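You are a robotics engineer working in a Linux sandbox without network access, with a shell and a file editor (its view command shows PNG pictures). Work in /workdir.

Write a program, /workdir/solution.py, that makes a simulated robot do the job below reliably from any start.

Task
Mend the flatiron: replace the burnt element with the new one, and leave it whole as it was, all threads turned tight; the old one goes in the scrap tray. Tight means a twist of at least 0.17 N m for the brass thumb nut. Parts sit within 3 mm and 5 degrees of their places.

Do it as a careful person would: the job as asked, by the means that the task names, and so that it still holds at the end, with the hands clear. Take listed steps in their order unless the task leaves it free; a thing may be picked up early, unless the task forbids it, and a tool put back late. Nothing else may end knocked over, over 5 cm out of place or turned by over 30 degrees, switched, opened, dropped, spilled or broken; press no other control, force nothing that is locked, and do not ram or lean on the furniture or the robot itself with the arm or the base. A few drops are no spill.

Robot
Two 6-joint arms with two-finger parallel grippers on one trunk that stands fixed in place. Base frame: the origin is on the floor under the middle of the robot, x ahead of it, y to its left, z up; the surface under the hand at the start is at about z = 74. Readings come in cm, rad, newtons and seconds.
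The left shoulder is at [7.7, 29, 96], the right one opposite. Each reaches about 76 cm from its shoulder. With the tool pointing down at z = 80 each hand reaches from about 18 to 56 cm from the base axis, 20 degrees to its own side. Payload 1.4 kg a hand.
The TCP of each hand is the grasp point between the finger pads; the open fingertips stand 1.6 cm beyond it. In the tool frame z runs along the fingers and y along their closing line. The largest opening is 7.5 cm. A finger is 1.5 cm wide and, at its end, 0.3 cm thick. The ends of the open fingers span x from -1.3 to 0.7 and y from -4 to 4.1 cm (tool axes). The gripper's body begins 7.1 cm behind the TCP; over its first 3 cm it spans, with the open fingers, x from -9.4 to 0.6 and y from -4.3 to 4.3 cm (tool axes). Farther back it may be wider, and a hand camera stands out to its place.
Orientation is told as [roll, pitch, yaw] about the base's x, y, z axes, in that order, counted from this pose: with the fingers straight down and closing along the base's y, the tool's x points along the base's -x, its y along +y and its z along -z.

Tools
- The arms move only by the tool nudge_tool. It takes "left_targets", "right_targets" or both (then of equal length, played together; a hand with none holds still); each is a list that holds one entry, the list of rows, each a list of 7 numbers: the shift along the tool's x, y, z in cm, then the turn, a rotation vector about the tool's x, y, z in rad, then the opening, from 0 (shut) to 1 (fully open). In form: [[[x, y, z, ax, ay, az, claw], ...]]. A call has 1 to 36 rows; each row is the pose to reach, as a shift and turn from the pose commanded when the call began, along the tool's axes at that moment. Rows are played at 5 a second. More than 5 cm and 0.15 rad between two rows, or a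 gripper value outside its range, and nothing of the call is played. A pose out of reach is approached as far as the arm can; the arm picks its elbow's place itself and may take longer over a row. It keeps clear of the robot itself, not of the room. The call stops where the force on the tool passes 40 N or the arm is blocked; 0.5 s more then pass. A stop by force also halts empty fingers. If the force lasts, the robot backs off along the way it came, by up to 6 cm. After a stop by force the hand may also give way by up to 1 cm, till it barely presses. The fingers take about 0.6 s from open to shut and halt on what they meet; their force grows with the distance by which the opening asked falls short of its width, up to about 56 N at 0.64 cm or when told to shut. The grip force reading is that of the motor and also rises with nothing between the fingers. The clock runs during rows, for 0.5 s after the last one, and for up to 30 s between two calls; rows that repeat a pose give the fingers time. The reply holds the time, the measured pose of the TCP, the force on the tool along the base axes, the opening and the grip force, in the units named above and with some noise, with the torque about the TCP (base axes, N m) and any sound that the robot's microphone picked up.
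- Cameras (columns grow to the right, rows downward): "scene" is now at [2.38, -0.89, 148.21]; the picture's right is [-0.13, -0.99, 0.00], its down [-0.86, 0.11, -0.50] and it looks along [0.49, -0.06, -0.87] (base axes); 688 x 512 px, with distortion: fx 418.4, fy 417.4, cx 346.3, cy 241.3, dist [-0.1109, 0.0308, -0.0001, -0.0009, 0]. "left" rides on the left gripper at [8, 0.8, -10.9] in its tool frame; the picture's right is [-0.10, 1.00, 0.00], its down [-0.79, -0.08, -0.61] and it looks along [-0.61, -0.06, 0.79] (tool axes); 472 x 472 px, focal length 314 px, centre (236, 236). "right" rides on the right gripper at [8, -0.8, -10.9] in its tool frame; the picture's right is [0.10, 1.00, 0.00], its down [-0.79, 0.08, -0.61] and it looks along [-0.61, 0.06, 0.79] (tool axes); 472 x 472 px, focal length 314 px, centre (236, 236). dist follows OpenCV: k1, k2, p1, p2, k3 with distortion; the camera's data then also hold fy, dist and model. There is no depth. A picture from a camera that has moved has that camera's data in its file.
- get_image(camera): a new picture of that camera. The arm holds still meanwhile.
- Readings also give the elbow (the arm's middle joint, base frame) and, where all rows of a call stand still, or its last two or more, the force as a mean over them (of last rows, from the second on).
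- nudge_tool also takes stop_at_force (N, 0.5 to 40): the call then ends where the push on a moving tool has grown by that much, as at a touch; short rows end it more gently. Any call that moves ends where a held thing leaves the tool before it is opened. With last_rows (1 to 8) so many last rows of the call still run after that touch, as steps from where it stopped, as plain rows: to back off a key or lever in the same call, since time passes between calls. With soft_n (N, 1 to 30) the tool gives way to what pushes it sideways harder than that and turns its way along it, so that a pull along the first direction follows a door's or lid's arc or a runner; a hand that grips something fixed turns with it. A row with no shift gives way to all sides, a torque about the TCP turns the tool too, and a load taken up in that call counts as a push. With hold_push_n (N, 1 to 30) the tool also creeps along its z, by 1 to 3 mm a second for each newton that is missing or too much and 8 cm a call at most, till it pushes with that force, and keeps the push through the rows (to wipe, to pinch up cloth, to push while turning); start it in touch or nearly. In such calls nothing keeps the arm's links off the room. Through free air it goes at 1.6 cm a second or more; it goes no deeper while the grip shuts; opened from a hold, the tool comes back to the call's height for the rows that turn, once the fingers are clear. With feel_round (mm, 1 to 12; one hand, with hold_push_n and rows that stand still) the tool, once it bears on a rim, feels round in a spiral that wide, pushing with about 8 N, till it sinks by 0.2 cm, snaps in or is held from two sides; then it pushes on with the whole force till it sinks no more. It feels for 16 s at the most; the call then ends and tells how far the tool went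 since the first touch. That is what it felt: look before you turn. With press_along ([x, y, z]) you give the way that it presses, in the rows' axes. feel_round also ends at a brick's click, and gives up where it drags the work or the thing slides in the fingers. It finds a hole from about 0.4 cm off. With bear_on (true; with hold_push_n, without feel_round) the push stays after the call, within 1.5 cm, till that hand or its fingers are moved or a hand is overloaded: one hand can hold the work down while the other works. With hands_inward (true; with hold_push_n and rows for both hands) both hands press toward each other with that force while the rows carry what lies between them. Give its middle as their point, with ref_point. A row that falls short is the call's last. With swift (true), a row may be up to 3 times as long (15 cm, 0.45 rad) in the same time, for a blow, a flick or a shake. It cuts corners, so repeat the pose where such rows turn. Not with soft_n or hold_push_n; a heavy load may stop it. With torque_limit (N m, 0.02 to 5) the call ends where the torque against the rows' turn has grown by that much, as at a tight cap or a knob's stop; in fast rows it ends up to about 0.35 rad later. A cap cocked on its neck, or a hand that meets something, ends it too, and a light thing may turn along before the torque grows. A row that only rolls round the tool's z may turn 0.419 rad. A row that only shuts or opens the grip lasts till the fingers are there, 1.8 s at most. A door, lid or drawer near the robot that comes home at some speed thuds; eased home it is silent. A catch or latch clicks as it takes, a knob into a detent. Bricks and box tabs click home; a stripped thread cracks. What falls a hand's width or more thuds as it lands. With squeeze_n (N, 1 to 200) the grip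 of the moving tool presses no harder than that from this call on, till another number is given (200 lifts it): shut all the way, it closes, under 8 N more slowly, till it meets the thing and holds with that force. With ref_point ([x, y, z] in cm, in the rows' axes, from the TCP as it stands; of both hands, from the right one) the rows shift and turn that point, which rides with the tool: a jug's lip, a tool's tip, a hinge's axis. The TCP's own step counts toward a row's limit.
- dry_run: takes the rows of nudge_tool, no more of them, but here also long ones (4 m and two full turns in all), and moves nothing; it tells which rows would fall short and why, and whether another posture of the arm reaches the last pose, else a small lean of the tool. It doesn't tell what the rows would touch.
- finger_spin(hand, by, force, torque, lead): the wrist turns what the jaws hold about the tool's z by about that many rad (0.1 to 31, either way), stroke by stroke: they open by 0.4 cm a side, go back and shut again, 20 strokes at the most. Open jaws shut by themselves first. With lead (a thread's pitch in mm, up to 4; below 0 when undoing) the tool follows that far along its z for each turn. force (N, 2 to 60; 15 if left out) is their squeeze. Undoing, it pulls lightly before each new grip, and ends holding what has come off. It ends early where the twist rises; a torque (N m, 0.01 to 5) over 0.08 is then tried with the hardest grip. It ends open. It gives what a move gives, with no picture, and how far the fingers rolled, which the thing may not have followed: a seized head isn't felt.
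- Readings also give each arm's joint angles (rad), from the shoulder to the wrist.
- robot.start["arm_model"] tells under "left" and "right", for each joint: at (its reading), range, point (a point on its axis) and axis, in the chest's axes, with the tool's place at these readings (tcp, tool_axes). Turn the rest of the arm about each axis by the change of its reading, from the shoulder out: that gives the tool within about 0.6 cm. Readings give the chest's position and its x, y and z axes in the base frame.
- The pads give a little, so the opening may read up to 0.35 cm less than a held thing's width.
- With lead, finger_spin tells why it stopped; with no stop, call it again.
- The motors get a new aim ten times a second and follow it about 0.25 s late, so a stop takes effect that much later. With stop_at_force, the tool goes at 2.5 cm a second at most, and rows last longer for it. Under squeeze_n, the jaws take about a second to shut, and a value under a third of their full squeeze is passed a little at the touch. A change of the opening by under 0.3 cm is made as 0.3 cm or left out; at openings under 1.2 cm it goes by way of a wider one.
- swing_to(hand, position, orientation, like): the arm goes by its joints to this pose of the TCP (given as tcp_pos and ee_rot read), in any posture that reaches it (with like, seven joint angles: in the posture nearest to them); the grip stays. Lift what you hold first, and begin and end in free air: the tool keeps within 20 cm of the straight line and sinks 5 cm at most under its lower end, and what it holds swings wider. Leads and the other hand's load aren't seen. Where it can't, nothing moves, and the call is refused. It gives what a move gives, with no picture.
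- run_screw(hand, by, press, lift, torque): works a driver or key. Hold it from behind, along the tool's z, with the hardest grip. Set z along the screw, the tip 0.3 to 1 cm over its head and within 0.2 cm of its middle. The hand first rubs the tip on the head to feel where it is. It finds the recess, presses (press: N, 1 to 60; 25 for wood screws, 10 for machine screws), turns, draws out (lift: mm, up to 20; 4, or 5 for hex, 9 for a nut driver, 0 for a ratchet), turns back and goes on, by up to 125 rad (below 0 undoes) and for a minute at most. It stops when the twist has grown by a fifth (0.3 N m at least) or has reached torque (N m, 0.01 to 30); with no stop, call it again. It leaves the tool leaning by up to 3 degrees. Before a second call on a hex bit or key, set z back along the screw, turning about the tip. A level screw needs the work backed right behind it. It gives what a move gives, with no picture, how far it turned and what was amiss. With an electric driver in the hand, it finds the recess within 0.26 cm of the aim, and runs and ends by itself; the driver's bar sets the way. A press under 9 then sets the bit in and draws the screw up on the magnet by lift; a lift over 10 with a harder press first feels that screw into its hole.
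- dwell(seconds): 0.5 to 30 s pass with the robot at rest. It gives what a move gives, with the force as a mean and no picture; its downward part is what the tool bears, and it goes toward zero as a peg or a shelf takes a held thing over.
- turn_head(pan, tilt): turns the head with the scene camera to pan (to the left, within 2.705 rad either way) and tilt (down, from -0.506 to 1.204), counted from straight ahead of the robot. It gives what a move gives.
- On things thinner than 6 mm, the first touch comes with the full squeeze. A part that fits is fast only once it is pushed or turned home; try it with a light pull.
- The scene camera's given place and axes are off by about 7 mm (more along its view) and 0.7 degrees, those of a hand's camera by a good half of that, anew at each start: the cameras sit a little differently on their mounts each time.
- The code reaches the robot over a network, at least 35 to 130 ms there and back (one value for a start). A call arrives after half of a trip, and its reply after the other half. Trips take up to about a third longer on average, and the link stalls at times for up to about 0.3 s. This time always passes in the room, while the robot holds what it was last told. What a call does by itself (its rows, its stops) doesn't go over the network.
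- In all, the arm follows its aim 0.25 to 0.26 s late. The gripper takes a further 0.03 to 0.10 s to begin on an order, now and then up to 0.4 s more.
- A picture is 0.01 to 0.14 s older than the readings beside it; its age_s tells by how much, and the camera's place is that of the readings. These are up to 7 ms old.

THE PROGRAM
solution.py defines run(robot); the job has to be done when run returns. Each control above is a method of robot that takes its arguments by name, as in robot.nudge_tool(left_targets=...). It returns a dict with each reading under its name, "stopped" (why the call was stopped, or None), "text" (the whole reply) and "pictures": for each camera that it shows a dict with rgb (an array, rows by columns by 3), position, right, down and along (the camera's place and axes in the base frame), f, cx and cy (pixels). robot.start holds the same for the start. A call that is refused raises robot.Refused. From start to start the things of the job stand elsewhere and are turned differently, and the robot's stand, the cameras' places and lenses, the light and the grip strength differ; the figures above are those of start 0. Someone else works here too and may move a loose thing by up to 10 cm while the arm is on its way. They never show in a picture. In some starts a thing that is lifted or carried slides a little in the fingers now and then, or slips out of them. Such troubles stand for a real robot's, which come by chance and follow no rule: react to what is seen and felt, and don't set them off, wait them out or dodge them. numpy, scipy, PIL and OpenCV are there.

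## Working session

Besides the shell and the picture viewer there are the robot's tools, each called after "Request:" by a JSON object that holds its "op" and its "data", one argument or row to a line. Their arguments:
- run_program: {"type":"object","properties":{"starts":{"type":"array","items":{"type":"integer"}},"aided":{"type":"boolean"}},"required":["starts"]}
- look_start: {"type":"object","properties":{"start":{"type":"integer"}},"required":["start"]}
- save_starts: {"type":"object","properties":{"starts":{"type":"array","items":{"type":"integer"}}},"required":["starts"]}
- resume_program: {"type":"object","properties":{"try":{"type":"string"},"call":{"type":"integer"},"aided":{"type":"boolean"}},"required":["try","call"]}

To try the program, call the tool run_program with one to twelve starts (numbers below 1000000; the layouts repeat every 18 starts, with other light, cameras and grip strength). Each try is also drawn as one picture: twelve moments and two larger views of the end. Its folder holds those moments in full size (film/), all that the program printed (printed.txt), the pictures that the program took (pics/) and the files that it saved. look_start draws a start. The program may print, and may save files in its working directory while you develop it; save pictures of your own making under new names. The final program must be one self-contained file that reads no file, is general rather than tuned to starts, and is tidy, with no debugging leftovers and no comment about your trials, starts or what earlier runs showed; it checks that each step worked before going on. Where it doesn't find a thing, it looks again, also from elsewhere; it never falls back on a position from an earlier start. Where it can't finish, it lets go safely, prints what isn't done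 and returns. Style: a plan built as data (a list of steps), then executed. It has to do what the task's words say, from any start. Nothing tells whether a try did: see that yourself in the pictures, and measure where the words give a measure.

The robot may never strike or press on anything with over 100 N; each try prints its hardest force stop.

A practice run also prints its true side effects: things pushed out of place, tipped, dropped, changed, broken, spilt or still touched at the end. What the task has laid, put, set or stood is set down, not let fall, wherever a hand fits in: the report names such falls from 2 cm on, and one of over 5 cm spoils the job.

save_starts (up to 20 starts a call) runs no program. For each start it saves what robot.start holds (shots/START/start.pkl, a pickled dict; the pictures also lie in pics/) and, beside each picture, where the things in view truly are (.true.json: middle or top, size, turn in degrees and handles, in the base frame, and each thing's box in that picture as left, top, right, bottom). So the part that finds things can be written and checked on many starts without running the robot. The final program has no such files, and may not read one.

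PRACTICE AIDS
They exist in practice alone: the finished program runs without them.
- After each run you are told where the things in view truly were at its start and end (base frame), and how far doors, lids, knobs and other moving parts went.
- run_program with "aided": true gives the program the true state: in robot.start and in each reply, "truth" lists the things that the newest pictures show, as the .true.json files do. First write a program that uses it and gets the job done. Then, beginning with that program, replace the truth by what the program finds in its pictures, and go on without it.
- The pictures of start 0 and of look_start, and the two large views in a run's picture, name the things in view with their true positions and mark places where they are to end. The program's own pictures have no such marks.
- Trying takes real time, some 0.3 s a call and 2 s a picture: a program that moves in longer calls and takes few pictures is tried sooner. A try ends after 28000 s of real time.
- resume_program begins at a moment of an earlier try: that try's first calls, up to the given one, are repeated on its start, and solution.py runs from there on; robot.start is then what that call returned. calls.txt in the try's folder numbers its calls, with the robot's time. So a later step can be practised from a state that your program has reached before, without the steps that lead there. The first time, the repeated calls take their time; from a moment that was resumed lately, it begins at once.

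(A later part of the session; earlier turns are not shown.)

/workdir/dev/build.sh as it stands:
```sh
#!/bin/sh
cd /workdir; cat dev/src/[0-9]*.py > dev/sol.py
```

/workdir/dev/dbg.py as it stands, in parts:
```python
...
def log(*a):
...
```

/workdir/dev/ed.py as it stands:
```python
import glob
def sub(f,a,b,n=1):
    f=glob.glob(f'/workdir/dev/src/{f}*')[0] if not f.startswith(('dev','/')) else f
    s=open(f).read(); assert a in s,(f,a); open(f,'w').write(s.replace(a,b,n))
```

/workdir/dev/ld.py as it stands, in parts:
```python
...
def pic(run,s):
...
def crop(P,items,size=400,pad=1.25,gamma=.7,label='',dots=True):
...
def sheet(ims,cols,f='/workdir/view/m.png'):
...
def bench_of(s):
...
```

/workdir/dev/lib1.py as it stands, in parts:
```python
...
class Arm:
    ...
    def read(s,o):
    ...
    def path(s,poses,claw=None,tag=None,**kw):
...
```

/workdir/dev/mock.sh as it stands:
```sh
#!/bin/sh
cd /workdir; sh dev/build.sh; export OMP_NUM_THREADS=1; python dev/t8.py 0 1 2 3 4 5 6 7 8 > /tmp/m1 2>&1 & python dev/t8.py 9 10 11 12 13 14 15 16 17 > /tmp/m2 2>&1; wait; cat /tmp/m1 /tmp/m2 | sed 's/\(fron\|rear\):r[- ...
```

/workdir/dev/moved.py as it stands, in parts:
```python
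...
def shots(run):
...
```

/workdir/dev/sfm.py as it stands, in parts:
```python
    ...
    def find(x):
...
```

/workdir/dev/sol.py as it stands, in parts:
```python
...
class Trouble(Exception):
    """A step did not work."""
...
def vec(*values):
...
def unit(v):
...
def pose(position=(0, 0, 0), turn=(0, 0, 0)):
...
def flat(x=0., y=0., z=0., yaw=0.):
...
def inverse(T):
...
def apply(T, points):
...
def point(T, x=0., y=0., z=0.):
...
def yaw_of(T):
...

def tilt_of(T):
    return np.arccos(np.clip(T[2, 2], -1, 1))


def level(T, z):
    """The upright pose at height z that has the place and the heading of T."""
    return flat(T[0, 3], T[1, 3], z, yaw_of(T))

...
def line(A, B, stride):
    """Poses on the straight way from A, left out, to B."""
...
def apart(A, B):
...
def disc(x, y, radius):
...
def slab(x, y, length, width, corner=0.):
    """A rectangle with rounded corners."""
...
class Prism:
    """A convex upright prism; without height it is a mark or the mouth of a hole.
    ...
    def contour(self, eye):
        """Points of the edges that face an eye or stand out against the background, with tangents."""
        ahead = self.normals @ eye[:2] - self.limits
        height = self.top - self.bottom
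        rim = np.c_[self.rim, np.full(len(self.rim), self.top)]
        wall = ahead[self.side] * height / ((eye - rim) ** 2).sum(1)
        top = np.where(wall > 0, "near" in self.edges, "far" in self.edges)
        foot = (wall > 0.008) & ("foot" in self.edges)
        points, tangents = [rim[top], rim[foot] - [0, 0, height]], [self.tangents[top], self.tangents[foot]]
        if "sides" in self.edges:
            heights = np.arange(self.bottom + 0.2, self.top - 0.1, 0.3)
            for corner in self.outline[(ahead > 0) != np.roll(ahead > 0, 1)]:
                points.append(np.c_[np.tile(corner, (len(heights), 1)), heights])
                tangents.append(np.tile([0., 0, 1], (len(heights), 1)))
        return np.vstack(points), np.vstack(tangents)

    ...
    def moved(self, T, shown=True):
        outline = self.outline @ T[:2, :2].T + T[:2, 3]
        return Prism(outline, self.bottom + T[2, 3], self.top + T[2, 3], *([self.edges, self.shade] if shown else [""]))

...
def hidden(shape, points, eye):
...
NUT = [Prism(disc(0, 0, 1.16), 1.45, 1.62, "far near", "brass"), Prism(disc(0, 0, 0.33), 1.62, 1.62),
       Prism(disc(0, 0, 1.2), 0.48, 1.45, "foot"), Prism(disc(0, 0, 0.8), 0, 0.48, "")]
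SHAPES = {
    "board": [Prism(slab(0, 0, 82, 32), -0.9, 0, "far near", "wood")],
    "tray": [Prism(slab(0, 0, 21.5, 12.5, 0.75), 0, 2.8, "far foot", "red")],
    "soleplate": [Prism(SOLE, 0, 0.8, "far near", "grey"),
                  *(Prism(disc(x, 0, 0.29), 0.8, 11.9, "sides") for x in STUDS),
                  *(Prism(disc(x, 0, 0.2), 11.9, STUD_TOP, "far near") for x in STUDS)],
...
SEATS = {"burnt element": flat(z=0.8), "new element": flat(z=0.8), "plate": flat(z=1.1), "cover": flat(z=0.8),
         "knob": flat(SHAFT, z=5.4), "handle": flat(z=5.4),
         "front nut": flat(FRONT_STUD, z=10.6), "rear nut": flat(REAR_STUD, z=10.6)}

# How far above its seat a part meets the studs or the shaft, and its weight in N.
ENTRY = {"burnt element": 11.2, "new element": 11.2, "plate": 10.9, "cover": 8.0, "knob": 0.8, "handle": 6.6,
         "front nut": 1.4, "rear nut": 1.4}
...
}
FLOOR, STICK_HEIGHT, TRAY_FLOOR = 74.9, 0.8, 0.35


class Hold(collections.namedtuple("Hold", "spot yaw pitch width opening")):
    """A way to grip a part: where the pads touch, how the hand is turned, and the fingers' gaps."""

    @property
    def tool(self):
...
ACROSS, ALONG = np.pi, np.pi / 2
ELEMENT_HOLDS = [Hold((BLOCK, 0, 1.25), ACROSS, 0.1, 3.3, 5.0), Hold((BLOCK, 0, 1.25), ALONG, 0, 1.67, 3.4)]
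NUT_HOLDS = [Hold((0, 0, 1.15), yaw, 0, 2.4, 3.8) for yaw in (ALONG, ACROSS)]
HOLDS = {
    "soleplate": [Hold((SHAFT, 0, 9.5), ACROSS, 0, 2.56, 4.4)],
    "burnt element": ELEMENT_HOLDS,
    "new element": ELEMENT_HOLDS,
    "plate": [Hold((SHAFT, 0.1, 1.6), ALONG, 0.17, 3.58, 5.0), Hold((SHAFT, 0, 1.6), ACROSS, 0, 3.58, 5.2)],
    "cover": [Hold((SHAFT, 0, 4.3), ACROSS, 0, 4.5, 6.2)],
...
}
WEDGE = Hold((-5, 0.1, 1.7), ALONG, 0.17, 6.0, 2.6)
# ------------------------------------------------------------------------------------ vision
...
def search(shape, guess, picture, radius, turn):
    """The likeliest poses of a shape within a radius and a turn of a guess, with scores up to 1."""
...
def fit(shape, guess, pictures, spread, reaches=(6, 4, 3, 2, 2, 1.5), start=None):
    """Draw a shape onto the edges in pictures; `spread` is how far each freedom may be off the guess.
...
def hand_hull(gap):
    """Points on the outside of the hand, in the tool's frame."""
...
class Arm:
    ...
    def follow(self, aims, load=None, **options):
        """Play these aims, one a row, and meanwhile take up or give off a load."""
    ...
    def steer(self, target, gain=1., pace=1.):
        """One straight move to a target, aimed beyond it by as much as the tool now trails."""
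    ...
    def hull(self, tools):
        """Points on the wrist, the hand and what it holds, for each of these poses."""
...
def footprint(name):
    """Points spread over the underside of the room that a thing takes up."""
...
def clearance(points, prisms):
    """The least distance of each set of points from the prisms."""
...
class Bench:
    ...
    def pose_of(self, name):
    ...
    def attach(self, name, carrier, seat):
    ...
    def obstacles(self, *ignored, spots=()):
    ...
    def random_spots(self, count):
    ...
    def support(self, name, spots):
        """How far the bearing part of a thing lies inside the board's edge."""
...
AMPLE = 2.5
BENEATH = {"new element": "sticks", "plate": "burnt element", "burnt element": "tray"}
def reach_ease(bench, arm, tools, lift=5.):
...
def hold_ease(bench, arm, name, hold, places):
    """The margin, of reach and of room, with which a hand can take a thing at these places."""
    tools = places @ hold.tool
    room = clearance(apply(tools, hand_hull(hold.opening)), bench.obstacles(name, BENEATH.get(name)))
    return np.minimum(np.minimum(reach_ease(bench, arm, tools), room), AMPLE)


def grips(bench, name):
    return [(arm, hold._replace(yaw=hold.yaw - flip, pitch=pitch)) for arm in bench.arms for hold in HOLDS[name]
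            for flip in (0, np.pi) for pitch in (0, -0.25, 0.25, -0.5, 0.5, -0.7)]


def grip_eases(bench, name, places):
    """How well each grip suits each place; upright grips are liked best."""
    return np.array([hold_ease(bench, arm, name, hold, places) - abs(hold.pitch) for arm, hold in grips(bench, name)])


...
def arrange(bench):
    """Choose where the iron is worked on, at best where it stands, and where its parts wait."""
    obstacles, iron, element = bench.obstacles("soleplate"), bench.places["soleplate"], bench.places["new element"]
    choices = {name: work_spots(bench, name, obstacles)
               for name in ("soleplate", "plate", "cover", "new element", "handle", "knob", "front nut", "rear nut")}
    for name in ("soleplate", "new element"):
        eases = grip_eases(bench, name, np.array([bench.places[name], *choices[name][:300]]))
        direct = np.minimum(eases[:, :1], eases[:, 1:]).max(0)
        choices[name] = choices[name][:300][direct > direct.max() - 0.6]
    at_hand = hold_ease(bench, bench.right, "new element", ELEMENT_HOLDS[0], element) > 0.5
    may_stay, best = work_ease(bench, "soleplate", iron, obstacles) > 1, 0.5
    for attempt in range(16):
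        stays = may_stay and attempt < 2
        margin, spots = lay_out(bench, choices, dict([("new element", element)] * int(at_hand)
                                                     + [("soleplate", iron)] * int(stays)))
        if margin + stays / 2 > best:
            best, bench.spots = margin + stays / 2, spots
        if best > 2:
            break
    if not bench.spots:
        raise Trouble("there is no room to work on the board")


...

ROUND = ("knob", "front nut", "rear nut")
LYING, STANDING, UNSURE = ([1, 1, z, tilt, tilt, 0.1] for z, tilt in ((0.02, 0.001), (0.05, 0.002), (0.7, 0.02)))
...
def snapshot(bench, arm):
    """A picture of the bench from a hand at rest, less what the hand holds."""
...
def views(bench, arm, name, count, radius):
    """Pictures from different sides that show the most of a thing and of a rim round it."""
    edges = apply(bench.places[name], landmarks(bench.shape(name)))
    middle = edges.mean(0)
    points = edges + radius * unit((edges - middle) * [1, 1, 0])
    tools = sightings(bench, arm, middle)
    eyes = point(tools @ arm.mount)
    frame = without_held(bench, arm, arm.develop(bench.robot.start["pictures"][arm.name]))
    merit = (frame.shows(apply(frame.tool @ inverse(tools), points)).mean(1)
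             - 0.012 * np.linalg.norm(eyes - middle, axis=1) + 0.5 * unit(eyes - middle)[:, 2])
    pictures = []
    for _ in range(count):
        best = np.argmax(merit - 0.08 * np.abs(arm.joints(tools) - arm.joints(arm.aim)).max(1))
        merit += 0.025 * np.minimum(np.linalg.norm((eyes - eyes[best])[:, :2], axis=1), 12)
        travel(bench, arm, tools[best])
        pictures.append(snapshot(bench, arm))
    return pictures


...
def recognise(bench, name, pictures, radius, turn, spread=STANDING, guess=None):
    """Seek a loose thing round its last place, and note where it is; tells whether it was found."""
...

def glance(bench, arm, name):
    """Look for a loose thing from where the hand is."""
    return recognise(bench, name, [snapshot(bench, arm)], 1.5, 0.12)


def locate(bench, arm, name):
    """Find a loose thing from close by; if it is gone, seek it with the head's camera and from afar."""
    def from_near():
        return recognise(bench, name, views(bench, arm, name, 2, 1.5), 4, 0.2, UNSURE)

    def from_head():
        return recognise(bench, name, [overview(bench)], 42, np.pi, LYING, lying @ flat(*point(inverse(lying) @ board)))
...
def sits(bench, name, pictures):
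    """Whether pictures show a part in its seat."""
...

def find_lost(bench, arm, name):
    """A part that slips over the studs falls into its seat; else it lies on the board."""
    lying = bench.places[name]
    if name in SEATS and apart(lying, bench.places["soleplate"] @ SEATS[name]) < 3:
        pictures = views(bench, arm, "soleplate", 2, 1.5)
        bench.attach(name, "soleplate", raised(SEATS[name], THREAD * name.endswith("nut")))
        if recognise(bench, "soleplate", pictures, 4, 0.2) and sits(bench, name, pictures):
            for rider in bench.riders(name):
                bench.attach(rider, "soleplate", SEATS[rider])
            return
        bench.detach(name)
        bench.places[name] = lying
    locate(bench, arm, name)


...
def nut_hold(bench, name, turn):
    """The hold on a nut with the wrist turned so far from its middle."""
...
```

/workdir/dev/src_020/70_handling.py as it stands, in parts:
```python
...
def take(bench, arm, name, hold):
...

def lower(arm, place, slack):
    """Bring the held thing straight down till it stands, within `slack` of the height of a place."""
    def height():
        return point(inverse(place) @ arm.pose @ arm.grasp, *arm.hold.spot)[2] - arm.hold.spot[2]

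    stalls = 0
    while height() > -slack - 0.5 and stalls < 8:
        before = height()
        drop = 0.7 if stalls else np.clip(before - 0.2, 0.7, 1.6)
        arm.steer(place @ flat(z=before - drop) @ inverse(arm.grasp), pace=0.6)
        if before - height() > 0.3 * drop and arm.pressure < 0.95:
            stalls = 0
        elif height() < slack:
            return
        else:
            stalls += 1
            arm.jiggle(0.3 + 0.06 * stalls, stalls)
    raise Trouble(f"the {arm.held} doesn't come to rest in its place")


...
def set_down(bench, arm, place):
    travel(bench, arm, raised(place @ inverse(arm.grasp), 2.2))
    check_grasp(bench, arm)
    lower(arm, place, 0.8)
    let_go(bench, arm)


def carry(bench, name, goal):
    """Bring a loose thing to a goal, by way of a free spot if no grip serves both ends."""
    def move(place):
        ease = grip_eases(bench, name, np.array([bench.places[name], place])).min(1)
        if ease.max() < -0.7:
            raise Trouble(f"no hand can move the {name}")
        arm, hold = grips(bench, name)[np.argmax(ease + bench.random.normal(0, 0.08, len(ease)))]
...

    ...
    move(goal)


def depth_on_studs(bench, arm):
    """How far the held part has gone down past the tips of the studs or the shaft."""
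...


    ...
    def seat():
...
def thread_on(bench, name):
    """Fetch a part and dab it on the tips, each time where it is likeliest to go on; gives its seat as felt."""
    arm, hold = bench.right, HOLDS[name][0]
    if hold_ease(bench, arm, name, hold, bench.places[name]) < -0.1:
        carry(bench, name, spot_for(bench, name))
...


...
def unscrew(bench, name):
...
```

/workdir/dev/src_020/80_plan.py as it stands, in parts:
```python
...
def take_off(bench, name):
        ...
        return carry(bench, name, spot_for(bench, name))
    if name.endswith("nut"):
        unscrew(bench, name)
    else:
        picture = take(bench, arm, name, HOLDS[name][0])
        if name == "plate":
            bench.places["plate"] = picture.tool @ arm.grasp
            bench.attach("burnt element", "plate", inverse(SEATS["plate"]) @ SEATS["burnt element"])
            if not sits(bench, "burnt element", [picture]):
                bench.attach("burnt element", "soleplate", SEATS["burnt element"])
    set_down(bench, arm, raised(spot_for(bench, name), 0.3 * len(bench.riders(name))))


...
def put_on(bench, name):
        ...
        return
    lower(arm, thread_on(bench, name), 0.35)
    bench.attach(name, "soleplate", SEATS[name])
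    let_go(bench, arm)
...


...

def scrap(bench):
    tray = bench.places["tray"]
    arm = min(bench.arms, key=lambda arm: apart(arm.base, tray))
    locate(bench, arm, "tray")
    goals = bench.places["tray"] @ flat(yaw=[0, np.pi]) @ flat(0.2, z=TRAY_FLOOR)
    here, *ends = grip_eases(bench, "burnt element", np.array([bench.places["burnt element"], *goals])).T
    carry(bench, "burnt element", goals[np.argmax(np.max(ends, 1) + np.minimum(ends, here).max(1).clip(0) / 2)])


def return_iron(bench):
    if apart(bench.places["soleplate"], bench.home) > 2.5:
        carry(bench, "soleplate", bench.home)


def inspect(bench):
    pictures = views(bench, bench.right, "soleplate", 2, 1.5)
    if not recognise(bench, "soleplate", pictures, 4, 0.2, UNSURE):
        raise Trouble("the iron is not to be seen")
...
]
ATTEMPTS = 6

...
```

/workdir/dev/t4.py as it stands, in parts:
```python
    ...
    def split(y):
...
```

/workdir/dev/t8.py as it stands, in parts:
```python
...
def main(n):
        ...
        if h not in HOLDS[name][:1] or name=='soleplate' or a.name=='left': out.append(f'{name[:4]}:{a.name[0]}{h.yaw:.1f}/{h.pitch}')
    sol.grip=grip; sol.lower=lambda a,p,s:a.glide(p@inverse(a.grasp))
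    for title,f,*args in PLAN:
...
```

View /workdir/view/m.png

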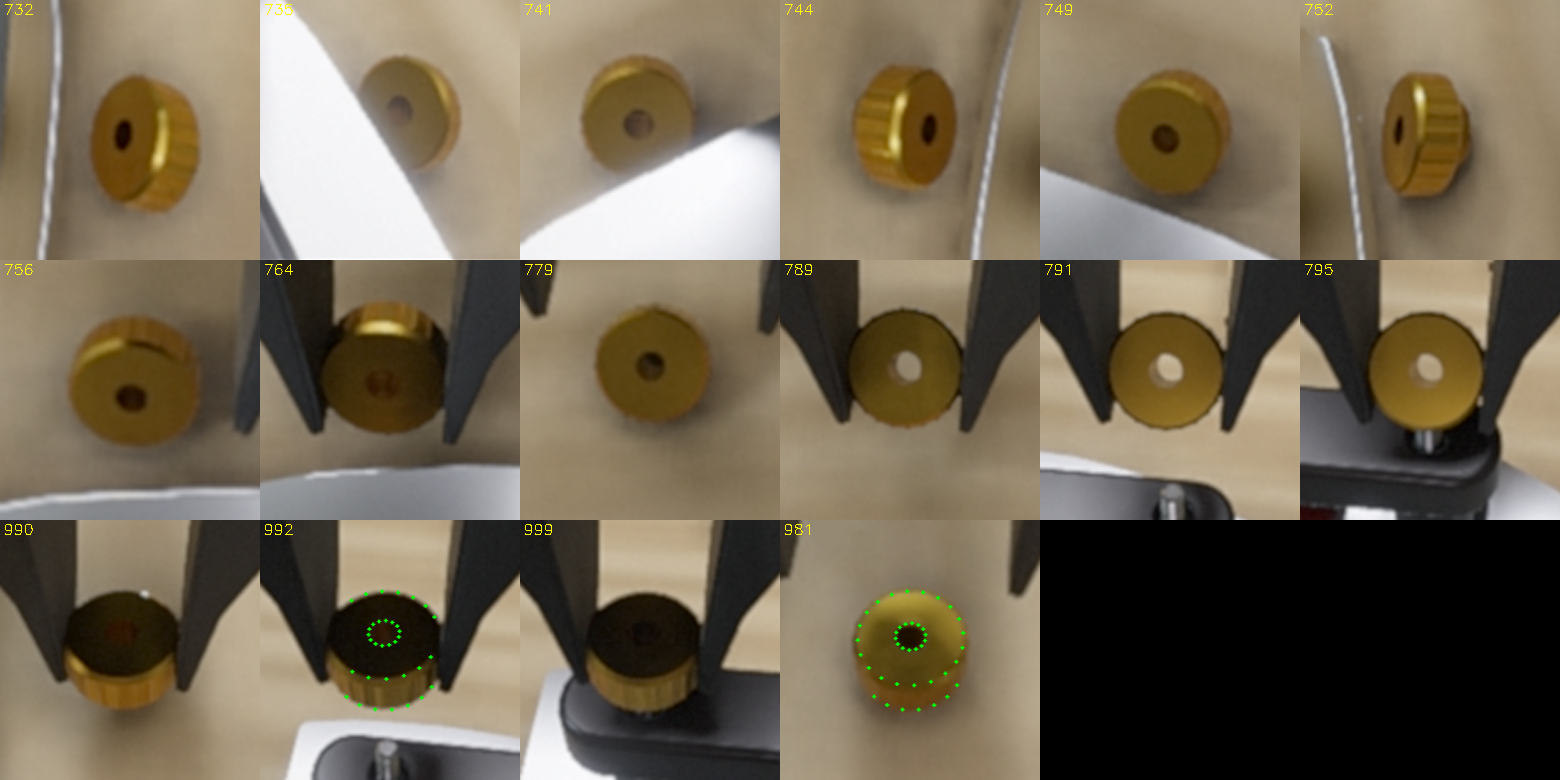

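```bash
cd /workdir; python - <<'E'
import glob,re
for f in sorted(glob.glob('runs/0[12][089]_*/log.txt')):
    L=open(f).read().split('\n'); step=''; out=[]
    for i,l in enumerate(L):
        if ' STEP ' in l: step=' '.join(l.split()[3:-1])
        if 'TROUBLE' in l and ('left the tool' in l or 'slipped' in l):
            mv=[x for x in L[i:i+3] if re.search(r' [rl] \S+ \d+ \[',x)]
            m=re.search(r' [rl] (\S+) (\d+) (\[[^t]*)',mv[0]) if mv else None
            row=re.search(r'row (\d+)',l)
            key=step.split()[-1].replace('reach','soleplate').replace('back','soleplate')
            tr=[x for x in L[i:i+60] if ' T ' in x and key in x][:2]
            out.append(f"   {l.split()[0]} {step} {m.group(1)[-24:] if m else ''} row {row.group(1) if row else ''}/{m.group(2) if m else ''} {m.group(3) if m else ''} -> {[t[t.find('['):][:34] for t in tr]}")
    print(f.split('/')[1],'last',step); print('\n'.join(out)) if out else 0
E
```

```text
018_start0 last 1 find the things
018_start1 last 13 put on the new element
018_start10 last 13 put on the new element
018_start14 last 1 find the things
018_start2 last 1 find the things
018_start3 last 2 calibrate the arms
018_start4 last 15 put on the plate
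   115 5 bring the iron within reach ve/set_down/travel/swing row 5/18 [46.22 -7.80 93.64 y102.6  -> ['[44.7, -5.7, 80.9] -75.0 0 [74.9, ', '[44.7, -5.7, 80.9] -75.0 0 [74.9, ']
   329 8 take off the handle ff/take/lift/glide/steer row 1/3 [28.39 -33.21 87.00 y-111.9  -> ['[28.1, -32.6, 82.9] -112.0 0 [80.3', '[28.2, -32.7, 82.9] -111.0 0 [80.3']
   346 9 take off the knob  row /  -> ['[28.0, -32.9, 80.9] -113.0 0 [80.3']
018_start5 last 11 take off the plate
018_start6 last 13 put on the new element
018_start7 last 1 find the things
018_start8 last 13 put on the new element
   370 11 take off the plate ff/take/lift/glide/steer row 3/3 [29.84 -22.92 81.12 y132.0  -> ['[30.1, -23.9, 80.9] -138.0 0 [74.9', '[29.4, -24.5, 76.8] -138.0 0 [76.0']
018_start9 last 11 take off the plate
   360 10 take off the cover ff/take/lift/glide/steer row 3/3 [26.49 -24.93 82.89 y-91.2  -> ['[26.3, -25.7, 78.0] -92.0 0 [75.7,', '[26.3, -25.7, 78.0] -92.0 0 [75.7,']
019_start0 last 24 draw the hands back
019_start1 last 24 draw the hands back
019_start14 last 25 let go safely
019_start17 last 24 draw the hands back
   990 22 put the iron back ve/take/lift/glide/steer row 2/2 [40.90 -23.00 91.49 y-113.9  -> ['[38.9, -23.9, 80.9] -115.0 0 [74.9', '[38.9, -23.9, 80.9] -115.0 0 [74.9']
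019_start2 last 24 draw the hands back
019_start3 last 24 draw the hands back
   957 19 tighten the front nut rew_on/stroke/turn_wrist row 10/10 [34.73 -28.50 87.55 y107.4  -> ['[49.1, -14.3, 75.7] 34.0 0 [74.9, ', '[34.1, -27.4, 86.3] -128.0 0 [85.5']
   1165 20 tighten the rear nut rew_on/stroke/turn_wrist row 9/10 [41.70 -21.49 87.62 y121.6  -> ['[40.9, -20.6, 86.3] -142.0 0 [85.5', '[34.2, -27.2, 86.3] -140.0 0 [85.5']
019_start4 last 24 draw the hands back
   826 20 tighten the rear nut rew_on/stroke/turn_wrist row 10/10 [36.68 -26.69 87.65 y91.0  -> ['[36.7, -24.8, 86.3] 121.0 0 [85.5,', '[27.4, -23.5, 86.3] 113.0 0 [85.5,']
019_start7 last 24 draw the hands back
   775 19 tighten the front nut rew_on/stroke/turn_wrist row 10/10 [35.63 -27.45 87.78 y89.7  -> ['[49.7, -35.9, 75.7] -113.0 0 [74.9', '[35.1, -25.9, 86.3] -101.0 0 [85.5']
019_start8 last 25 let go safely
019_start9 last 24 draw the hands back
020_start41 last 24 draw the hands back
020_start42 last 24 draw the hands back
020_start44 last 24 draw the hands back
020_start46 last 24 draw the hands back
020_start47 last 24 draw the hands back
020_start48 last 24 draw the hands back
   289 8 take off the handle ff/take/lift/glide/steer row 3/3 [29.46 -34.32 90.12 y-90.4  -> ['[29.7, -33.0, 82.9] -89.0 0 [80.3,', '[29.7, -33.0, 82.9] -89.0 0 [80.3,']
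   359 10 take off the cover ff/take/lift/glide/steer row 1/2 [29.40 -34.31 83.55 y-90.2  -> ['[29.6, -34.3, 78.0] -90.0 0 [75.7,', '[29.6, -34.3, 78.0] -90.0 0 [75.7,']
   670 19 tighten the front nut _seat/hover/travel/swing row 7/13 [35.24 -29.72 88.66 y174.2  -> ['[47.1, -13.2, 75.7] 56.0 0 [74.9, ', '[37.2, -28.0, 75.9] 102.0 40 [74.2']
020_start49 last 25 let go safely
020_start50 last 25 let go safely
020_start51 last 24 draw the hands back
   291 8 take off the handle ff/take/lift/glide/steer row 1/3 [30.02 -21.78 88.01 y-106.5  -> ['[31.2, -21.8, 82.9] -106.0 0 [80.3', '[31.2, -21.8, 82.9] -106.0 0 [80.3']
020_start52 last 24 draw the hands back
```

```bash
cd /workdir
python - <<'E'
import sys; sys.path.insert(0,'dev')
from ed import sub
sub('25','''[Prism(slab(0, 0, 21.5, 12.5, 0.75), 0, 2.8, "far foot", "red")]''','''[Prism(slab(0, 0, 21.5, 12.5, 0.75), 0, 2.65, "far near", "red")]''')
sub('70','''    turns = np.linspace(start, end, int(abs(end - start) / 0.35) + 2)[1:]
    bench.right.follow([bench.pose_of(name) @ nut_hold(bench, name, turn).tool for turn in turns], swift=True)
''','''    first, *aims = (bench.pose_of(name) @ nut_hold(bench, name, turn).tool
                    for turn in np.linspace(start, end, int(abs(end - start) / 0.35) + 2))
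    bench.right.follow(line(bench.right.aim, first, 2.)[:-1] + aims, swift=True)
''')
E
sh dev/build.sh; cat > dev/t24.py <<'E'
from ld import *
import os
G=[];H=[]
for run in sorted(os.listdir('/workdir/runs')):
    if run[:3] not in('019','020'): continue
    S=list(shots(run))
    for nm in('front nut','rear nut'):
        ss=[s for s in S if s['step']=='tighten the '+nm]
        if not ss: continue
        G.append((run,ss[0]['n'],pic(run,ss[0]),ss[0]['places'][nm]))
        for s in [s for s in ss if s['held']][:3]:
            if (run,nm)!=('020_start48','front nut'): H.append((run,s['n'],pic(run,s),s['tool']@s['grasp']))
S={s['n']:s for s in shots('020_start48')}
B=[('48',n,pic('020_start48',S[n]),S[n]['places']['front nut']) for n in (756,776,779)]
M={'old':NUT,
 'sides':NUT[:2]+[Prism(disc(0,0,1.2),.48,1.45,'foot sides'),NUT[3]],
 'full':NUT[:2]+[Prism(disc(0,0,1.2),.48,1.45,'foot sides'),Prism(disc(0,0,.65),0,.48,'foot'),Prism(disc(0,0,.33),0,0)]}
for k,m in M.items():
    def gl(c):
        return max(fit(m,T,[c[2]],[*LYING[:5],1e-4])[1] for _,T in search(m,c[3],c[2],1.5,0)[:1]+[(0,c[3])])
    g=np.array([gl(c) for c in G]); h=np.array([fit(m,c[3],[c[2]],[.3,.3,.03,.01,.01,1e-4],(12,8,6,4,3,2,2))[1] for c in H])
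    print(k,'glance',np.sort(g)[:8],'held',np.sort(h)[:8],np.median(h),'bad',np.array([gl(c) for c in B]))
ims=[]
for i in np.argsort(h)[:6]:
    c=H[i]; T=fit(m,c[3],[c[2]],[.3,.3,.03,.01,.01,1e-4],(12,8,6,4,3,2,2))[0]; ims.append(crop(c[2],[(m,T)],260,pad=1.6,label=f'{c[0][-7:]} {c[1]} {h[i]:.2f}'))
for i in np.argsort(g)[:6]:
    c=G[i]; T=fit(m,c[3],[c[2]],[*LYING[:5],1e-4])[0]; ims.append(crop(c[2],[(m,T)],260,pad=1.6,label=f'{c[0][-7:]} {c[1]} {g[i]:.2f}'))
sheet(ims,6)
E
cd dev; python t24.py
```

```text
old glance [0.73 0.74 0.79 0.82 0.83 0.88 0.9  0.9 ] held [0.57 0.61 0.67 0.67 0.68 0.7  0.7  0.71] 0.8952685 bad [0.58 0.72 0.55]
sides glance [0.74 0.77 0.81 0.82 0.82 0.83 0.86 0.86] held [0.57 0.61 0.67 0.67 0.68 0.7  0.7  0.71] 0.8952685 bad [0.52 0.7  0.56]
full glance [0.74 0.77 0.81 0.82 0.82 0.83 0.86 0.86] held [0.57 0.61 0.67 0.67 0.68 0.7  0.7  0.71] 0.8952685 bad [0.52 0.7  0.56]
```

View /workdir/view/m.png

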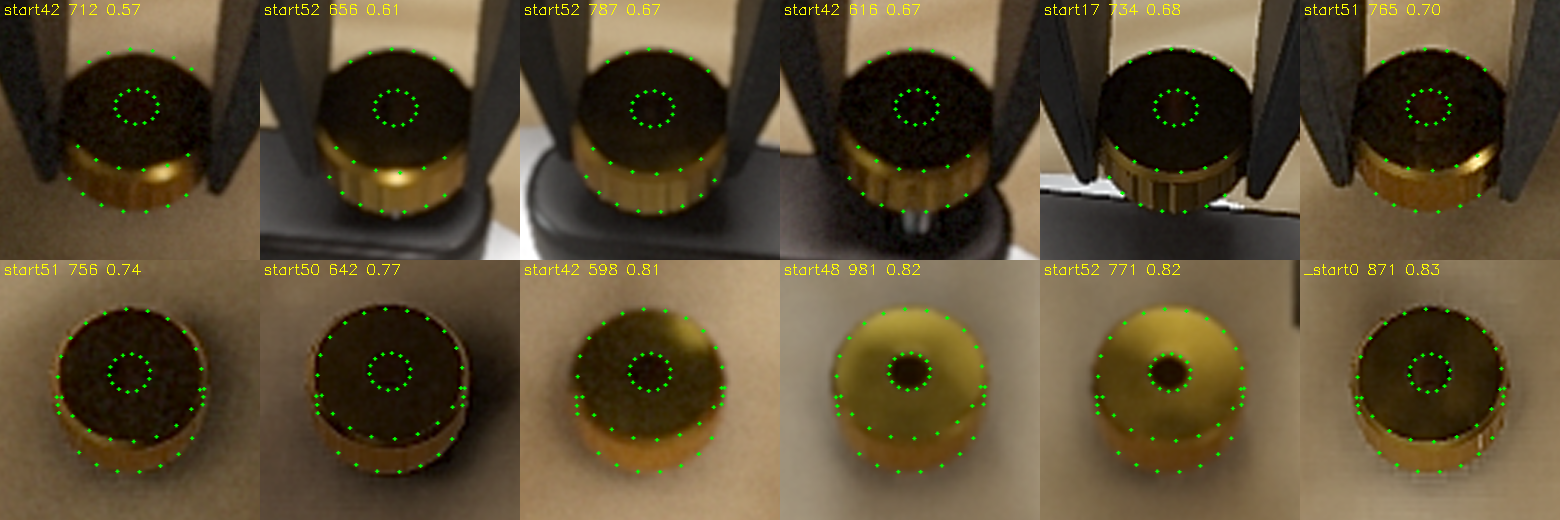

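```bash
cd /workdir; python - <<'E'
import sys; sys.path.insert(0,'dev')
from ed import sub
# shapes seen from beneath
sub('20','''        foot = (wall > 0.008) & ("foot" in self.edges)''','''        foot = ((wall > 0.008) | (eye[2] < self.bottom)) & ("foot" in self.edges)''')
sub('20','''        outline = self.outline @ T[:2, :2].T + T[:2, 3]''','''        outline = self.outline @ flat(yaw=yaw_of(T))[:2, :2].T + T[:2, 3]''')
sub('10','''def tilt_of(T):
    return np.arccos(np.clip(T[2, 2], -1, 1))
''','''def tilt_of(T):
    return np.arccos(np.clip(T[..., 2, 2], -1, 1))


def upright(T):
    return tilt_of(T) < 0.35
''')
sub('25','''       Prism(disc(0, 0, 1.2), 0.48, 1.45, "foot"), Prism(disc(0, 0, 0.8), 0, 0.48, "")]''',
'''       Prism(disc(0, 0, 1.2), 0.48, 1.45, "foot sides"), Prism(disc(0, 0, 0.65), 0, 0.48, "foot")]''')
sub('25','''WEDGE = Hold(''','''WEDGE = Hold(''')
sub('25','''FLOOR, STICK_HEIGHT, TRAY_FLOOR = 74.9, 0.8, 0.35
''','''FLOOR, STICK_HEIGHT, TRAY_FLOOR = 74.9, 0.8, 0.35

# A nut that has fallen stands upright, leans, stands on its rim or lies on its head.
NUTS = ("front nut", "rear nut")
NUT_LIES = [pose((0, 0, height), (0, tilt, 0)) @ flat(z=-1.05)
            for tilt, height in ((0, 1.05), (0.7, 1.2), (np.pi / 2, 1.2), (np.pi, 0.57))]
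''')
sub('25','''NUT_HOLDS = [Hold((0, 0, 1.15), yaw, 0, 2.4, 3.8) for yaw in (ALONG, ACROSS)]''',
'''NUT_HOLDS = [Hold((0, 0, z), yaw, 0, 2.4, 3.8) for z, yaw in ((1.15, ALONG), (1.15, ACROSS), (0.65, ACROSS))]''')
# planning
sub('50','''    room = clearance(apply(tools, hand_hull(hold.opening)), bench.obstacles(name, BENEATH.get(name)))
    return np.minimum(np.minimum(reach_ease(bench, arm, tools), room), AMPLE)


def grips(bench, name):
    return [(arm, hold._replace(yaw=hold.yaw - flip, pitch=pitch)) for arm in bench.arms for hold in HOLDS[name]
            for flip in (0, np.pi) for pitch in (0, -0.25, 0.25, -0.5, 0.5, -0.7)]


def grip_eases(bench, name, places):
    """How well each grip suits each place; upright grips are liked best."""
    return np.array([hold_ease(bench, arm, name, hold, places) - abs(hold.pitch) for arm, hold in grips(bench, name)])
''','''    hull = apply(tools, hand_hull(hold.opening))
    rooms = [clearance(hull, bench.obstacles(name, BENEATH.get(name))), 2 + 2 * (hull[..., 2].min(-1) - FLOOR)]
    return np.minimum(np.min([reach_ease(bench, arm, tools), *rooms], axis=0), AMPLE)


def grips(bench, name):
    pitches = np.arange(-6, 7) * np.pi / 8 if name in NUTS else (0, -0.25, 0.25, -0.5, 0.5, -0.7, -0.85)
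    return [(arm, hold._replace(yaw=hold.yaw - flip, pitch=pitch)) for arm in bench.arms for hold in HOLDS[name]
            for flip in (0, np.pi) for pitch in pitches]


def grip_eases(bench, name, places):
    """How well each grip suits each place; the fingers should point down and have to close level."""
    return np.array([hold_ease(bench, arm, name, hold, places) - (np.pi - tilt_of(places @ hold.tool))
                     - 10 * (places @ hold.tool)[:, 2, 1] ** 2 for arm, hold in grips(bench, name)])


def move_eases(bench, name, ends, places):
    """For each of the ends, how well the best grip serves for a move between it and each place."""
    between = grip_eases(bench, name, places)
    return np.array([np.minimum(between, end[:, None]).max(0) for end in grip_eases(bench, name, np.array(ends)).T])


def free_spots(bench, name):
    spots = bench.random_spots(2000)
    room = np.minimum(bench.support(name, spots), clearance(apply(spots, footprint(name)), bench.obstacles(name)))
    if room.max() < 2:
        raise Trouble(f"there is no room for the {name}")
    return spots[room >= 2][:300]
''')
sub('50','''        eases = grip_eases(bench, name, np.array([bench.places[name], *choices[name][:300]]))
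        direct = np.minimum(eases[:, :1], eases[:, 1:]).max(0)
''','''        direct, = move_eases(bench, name, [bench.places[name]], choices[name][:300])
''')
# looking
sub('60','''ROUND = ("knob", "front nut", "rear nut")''','''ROUND = ("knob", *NUTS)''')
sub('60','''             - 0.012 * np.linalg.norm(eyes - middle, axis=1) + 0.5 * unit(eyes - middle)[:, 2])''',
'''             - 0.5 * hidden(bench.obstacles(name), eyes, middle)
             - 0.012 * np.linalg.norm(eyes - middle, axis=1) + 0.5 * unit(eyes - middle)[:, 2])''')
sub('60','''def glance(bench, arm, name):
    """Look for a loose thing from where the hand is."""
    return recognise(bench, name, [snapshot(bench, arm)], 1.5, 0.12)
''','''def recognise_nut(bench, name, pictures):
    """Seek a loose nut however it lies, and note its pose, with its y axis level."""
    guess = level(bench.places[name] @ flat(z=1.05), FLOOR)
    spots = [search(NUT, guess, picture, 4, 0)[0][1] for picture in pictures]
    spot = min(spots, key=lambda spot: apart(spot, np.array(spots)).sum())
    trials = [fit(NUT, spot @ flat(yaw=yaw) @ flat(0.2) @ lie, pictures, [1, 1, 1, 0.1, 0.1, 1e-4], (12, 8, 6, 4, 3, 2))
              for lie in NUT_LIES for yaw in np.arange(12) * np.pi / 6]
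    T, share, _ = max(trials, key=lambda trial: trial[1])
    if share > 0.6:
        bench.places[name] = level(T, FLOOR) if upright(T) else T @ flat(yaw=np.arctan2(T[2, 1], T[2, 0]))
    return share > 0.6


def glance(bench, arm, name):
    """Look for an upright, loose thing from where the hand is."""
    return upright(bench.places[name]) and recognise(bench, name, [snapshot(bench, arm)], 1.5, 0.12)
''')
sub('60','''    def from_near():
''','''    def from_near():
        if name in NUTS:
            return recognise_nut(bench, name, views(bench, arm, name, 3, 2.5))
''')
sub('60','''THREAD * name.endswith("nut")''','''THREAD * (name in NUTS)''')
sub('60','''def find_lost(''','''def element_clings(arm, picture):
    """Whether the terminal block of the burnt element shows at the heel of the held plate."""
    block = [prism.moved(UNDER_PLATE) for prism in SHAPES["burnt element"][1:4]]
    return fit(block, picture.tool @ arm.grasp, [picture], [0.2, 0.2, 0.1, 0.01, 0.01, 0.02])[1] > 0.5


def find_lost(''')
sub('25','''
# How far above its seat''','''UNDER_PLATE = inverse(SEATS["plate"]) @ SEATS["burnt element"]

# How far above its seat''')
# handling
sub('70','''def lower(arm, place, slack):
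    """Bring the held thing straight down till it stands, within `slack` of the height of a place."""
    def height():
        return point(inverse(place) @ arm.pose @ arm.grasp, *arm.hold.spot)[2] - arm.hold.spot[2]
''','''def lower(arm, place, axis, slack):
    """Bring the held thing down along an axis till it stands, within `slack` of the height of a place."""
    def height():
        return axis @ point(arm.pose @ arm.grasp - place, *arm.hold.spot)
''')
sub('70','''arm.steer(place @ flat(z=before - drop) @ inverse(arm.grasp), pace=0.6)''','''arm.steer(pose((before - drop) * axis) @ place @ inverse(arm.grasp), pace=0.6)''')
sub('70','''    lower(arm, place, 0.8)''','''    lower(arm, place, vec(0, 0, 1), 0.8)''')
s=open('dev/src/70_handling.py').read(); a=s.index('def carry('); b=s.index('def depth_on_studs')
s=s[:a]+'''def move(bench, name, place):
    """Bring a loose thing to a place with one grip, and see that it is there."""
    ease = grip_eases(bench, name, np.array([bench.places[name], place])).min(1)
    if ease.max() < -1:
        raise Trouble(f"no hand can move the {name}")
    arm, hold = grips(bench, name)[np.argmax(ease + bench.random.normal(0, 0.08, len(ease)))]
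    take(bench, arm, name, hold)
    set_down(bench, arm, place)
    if name in NUTS or not glance(bench, arm, name):
        locate(bench, arm, name)
    if apart(bench.places[name], place) > 1.5 or not upright(inverse(place) @ bench.places[name]):
        raise Trouble(f"the {name} isn't as it was put")


def carry(bench, name, goal):
    """Bring a loose thing to a goal, by way of a free spot if no grip serves both ends.

    A nut that has tumbled is first set upright, by a quarter turn at a time.
    """
    while name in NUTS and not upright(bench.places[name]):
        stops = free_spots(bench, name) @ NUT_LIES[2 if tilt_of(bench.places[name]) > 2.2 else 0]
        move(bench, name, stops[move_eases(bench, name, [bench.places[name]], stops).argmax()])
    direct = move_eases(bench, name, [bench.places[name]], goal[None]).max()
    if direct < 0.3:
        stops = free_spots(bench, name)
        ease = move_eases(bench, name, [bench.places[name], goal], stops)
        if ease.min(0).max() > direct + 0.1:
            move(bench, name, stops[np.argmax(ease.min(0) + 0.05 * ease.max(0))])
    move(bench, name, goal)


'''+s[b:]
open('dev/src/70_handling.py','w').write(s)
sub('70','''    if hold_ease(bench, arm, name, hold, bench.places[name]) < -0.1:''','''    if hold_ease(bench, arm, name, hold, bench.places[name]) < -0.1 or not upright(bench.places[name]):''')
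# steps
sub('80','''    if name.endswith("nut"):
        unscrew(bench, name)
    else:
        picture = take(bench, arm, name, HOLDS[name][0])
        if name == "plate":
            bench.places["plate"] = picture.tool @ arm.grasp
            bench.attach("burnt element", "plate", inverse(SEATS["plate"]) @ SEATS["burnt element"])
            if not sits(bench, "burnt element", [picture]):
                bench.attach("burnt element", "soleplate", SEATS["burnt element"])
''','''    if name in NUTS:
        unscrew(bench, name)
    else:
        picture = take(bench, arm, name, HOLDS[name][0])
        if name == "plate" and element_clings(arm, picture):
            bench.attach("burnt element", "plate", UNDER_PLATE)
''')
sub('80','''    lower(arm, thread_on(bench, name), 0.35)
''','''    seat = thread_on(bench, name)
    lower(arm, seat, seat[:3, 2], 0.35)
''')
s=open('dev/src/80_plan.py').read(); a=s.index('def scrap('); b=s.index('def return_iron')
s=s[:a]+'''def scrap(bench):
    def beds():
        return level(bench.places["tray"], bench.places["tray"][2, 3]) @ flat(yaw=[0, np.pi]) @ flat(0.2, z=TRAY_FLOOR)

    here, *ends = grip_eases(bench, "burnt element", np.array([bench.places["burnt element"], *beds()])).T
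    merit = ends + 0.5 * np.minimum(ends, here).clip(0)
    bed, best = np.unravel_index(merit.argmax(), merit.shape)
    arm = grips(bench, "burnt element")[best][0]
    locate(bench, arm, "tray")
    if apart(bench.places["burnt element"], bench.places["tray"]) > 2:
        carry(bench, "burnt element", beds()[bed])
        locate(bench, arm, "tray")
    if apart(bench.places["burnt element"], bench.places["tray"]) > 2:
        raise Trouble("the burnt element isn't in the tray")


'''+s[b:]
open('dev/src/80_plan.py','w').write(s)
sub('80','ATTEMPTS = 6','ATTEMPTS = 8')
sub('dev/t8.py','sol.lower=lambda a,p,s:','sol.element_clings=lambda *a:True; sol.lower=lambda a,p,x,s:')
E
sh dev/build.sh; cat > dev/t25.py <<'E'
from ld import *
import time
run='020_start48'
S={s['n']:s for s in shots(run)}
ims=[]
for ns in ((732,735),(741,744),(749,752),(732,744,749),(735,741,752),(749,752,756),(776,779)):
    P=[pic(run,S[n]) for n in ns]; b=bench_of(S[ns[0]])
    recs=[]; f0=sol.fit
    def ff(*a,**kw): o=f0(*a,**kw); recs.append(o); return o
    sol.fit=ff; t=time.time(); ok=recognise_nut(b,'front nut',P); sol.fit=f0
    T=b.places['front nut']; sh=np.array([r[1] for r in recs]); ti=np.degrees([tilt_of(r[0]) for r in recs])
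    print(ns,ok,point(T,z=1.05),np.degrees(tilt_of(T)).round(),T[:3,2],T[2,1].round(3),'best',sh.max().round(2),'other',sh[abs(ti-ti[sh.argmax()])>25].max().round(2),round(time.time()-t,1))
    ims+= [crop(p,[(NUT,T)],220,pad=1.5,label=n) for p,n in zip(P,ns)]
sheet(ims,6)
E
cd dev; python t25.py
```

```text
(732, 735) True [ 36.65 -29.22  76.09] 112.0 [-0.93 -0.02 -0.37] -0.0 best 0.62 other 0.55 0.7
(741, 744) True [ 36.69 -28.95  76.42] 40.0 [-0.64  0.05  0.77] 0.0 best 0.85 other 0.56 0.6
(749, 752) True [ 36.7  -29.12  76.23] 32.0 [-0.53  0.11  0.84] 0.0 best 0.69 other 0.56 0.7
(732, 744, 749) True [ 36.71 -29.07  76.34] 38.0 [-0.62  0.03  0.78] -0.0 best 0.66 other 0.48 0.8
(735, 741, 752) False [ 36.44 -29.07  75.95] 0.0 [-0. -0.  1.] 0.0 best 0.51 other 0.44 1.2
(749, 752, 756) True [ 36.68 -29.11  76.22] 40.0 [-0.64  0.08  0.77] 0.0 best 0.65 other 0.5 0.8
(776, 779) True [ 37.69 -18.61  76.45] 30.0 [-0.48  0.12  0.87] 0.0 best 0.81 other 0.62 0.7
```

View /workdir/view/m.png

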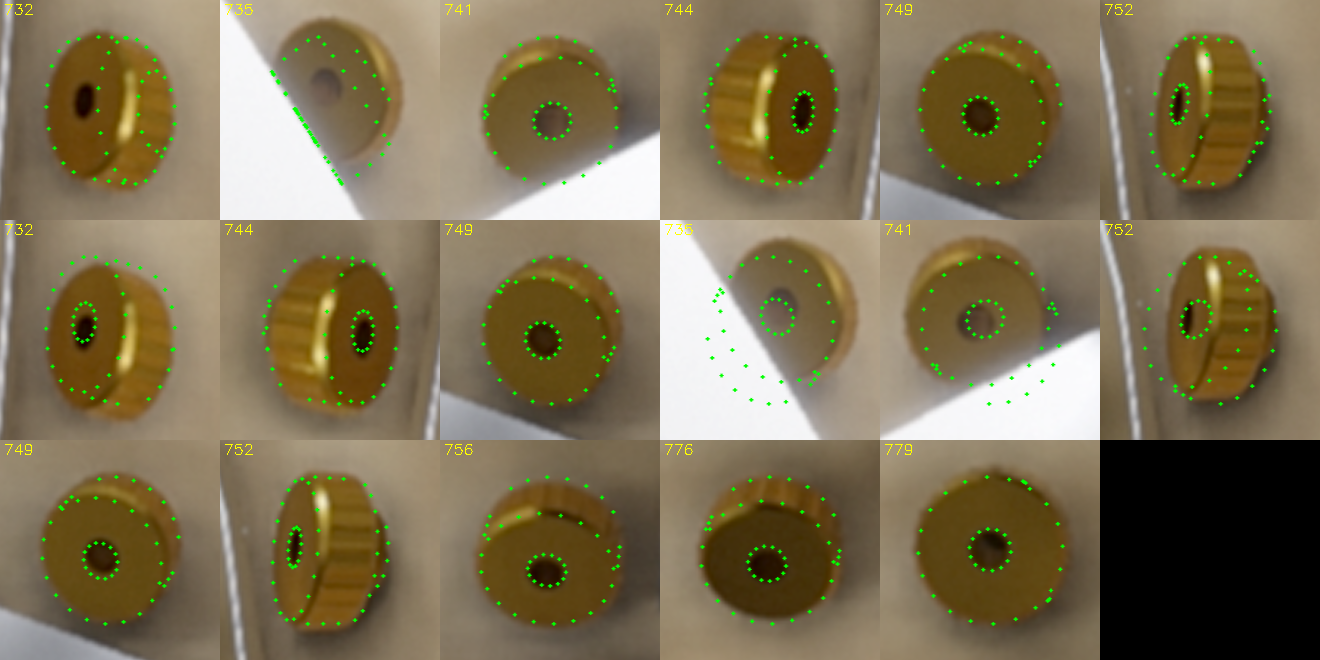

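```bash
cd /workdir; python - <<'E'
s=open('dev/src/60_looking.py').read(); a=s.index('def recognise_nut('); b=s.index('def glance')
s=s[:a]+'''def recognise_nut(bench, name, pictures):
    """Seek a loose nut however it lies: each picture votes for a lie, and together they tell the place."""
    guess = level(bench.places[name] @ flat(z=1.05), FLOOR)
    spots, trials = [point(search(NUT, guess, picture, 4, 0)[0][1]) for picture in pictures], []
    for lie, count in zip(NUT_LIES, (1, 24, 24, 1)):
        for yaw in np.arange(count) * 2 * np.pi / count:
            fits = [fit(NUT, flat(*spot, yaw) @ lie, [picture], np.repeat([0.3, 0.01], 3), (16, 12, 8, 6, 4, 3, 2))
                    for spot, picture in zip(spots, pictures)]
            trials.append((np.mean([share for _, share, _ in fits]), np.array([T for T, *_ in fits]), lie, yaw))
    share, poses, lie, yaw = max(trials, key=lambda trial: trial[0])
    spot = flat(*np.median(point(poses @ inverse(lie)), axis=0), yaw)
    found = share > 0.65 and apart(spot @ lie, poses).max() < 1
    if found:
        bench.places[name] = fit(NUT, spot @ lie, pictures, np.repeat([0.3, 1e-4], 3), (8, 6, 4))[0]
    return found


'''+s[b:]
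open('dev/src/60_looking.py','w').write(s)
s=open('dev/t25.py').read().replace("sh=np.array([r[1] for r in recs]); ti=np.degrees([tilt_of(r[0]) for r in recs])","recs=recs[:50*len(P)]; sh=np.array([r[1] for r in recs]).reshape(50,-1).mean(1); ti=np.degrees([tilt_of(r[0]) for r in recs[::len(P)]])")
open('dev/t25.py','w').write(s)
E
sh dev/build.sh; cd dev; python t25.py
```

```text
(732, 735) True [ 36.78 -29.14  76.61] 40.0 [-0.64  0.    0.76] -0.0 best 0.76 other 0.54 0.8
(741, 744) True [ 36.68 -28.99  76.42] 40.0 [-0.62  0.17  0.76] -0.0 best 0.9 other 0.57 0.9
(749, 752) True [ 36.73 -29.1   76.32] 40.0 [-0.64  0.    0.76] 0.0 best 0.84 other 0.51 0.8
(732, 744, 749) True [ 36.7  -29.17  76.28] 40.0 [-0.62  0.17  0.76] -0.0 best 0.85 other 0.52 1.7
(735, 741, 752) True [ 36.76 -29.01  76.35] 40.0 [-0.64  0.    0.76] 0.0 best 0.79 other 0.54 1.3
(749, 752, 756) True [ 36.71 -29.09  76.3 ] 40.0 [-0.64  0.    0.76] 0.0 best 0.84 other 0.53 1.2
(776, 779) True [ 37.73 -18.63  76.53] 40.0 [-0.62  0.17  0.76] -0.0 best 0.83 other 0.68 1.0
```

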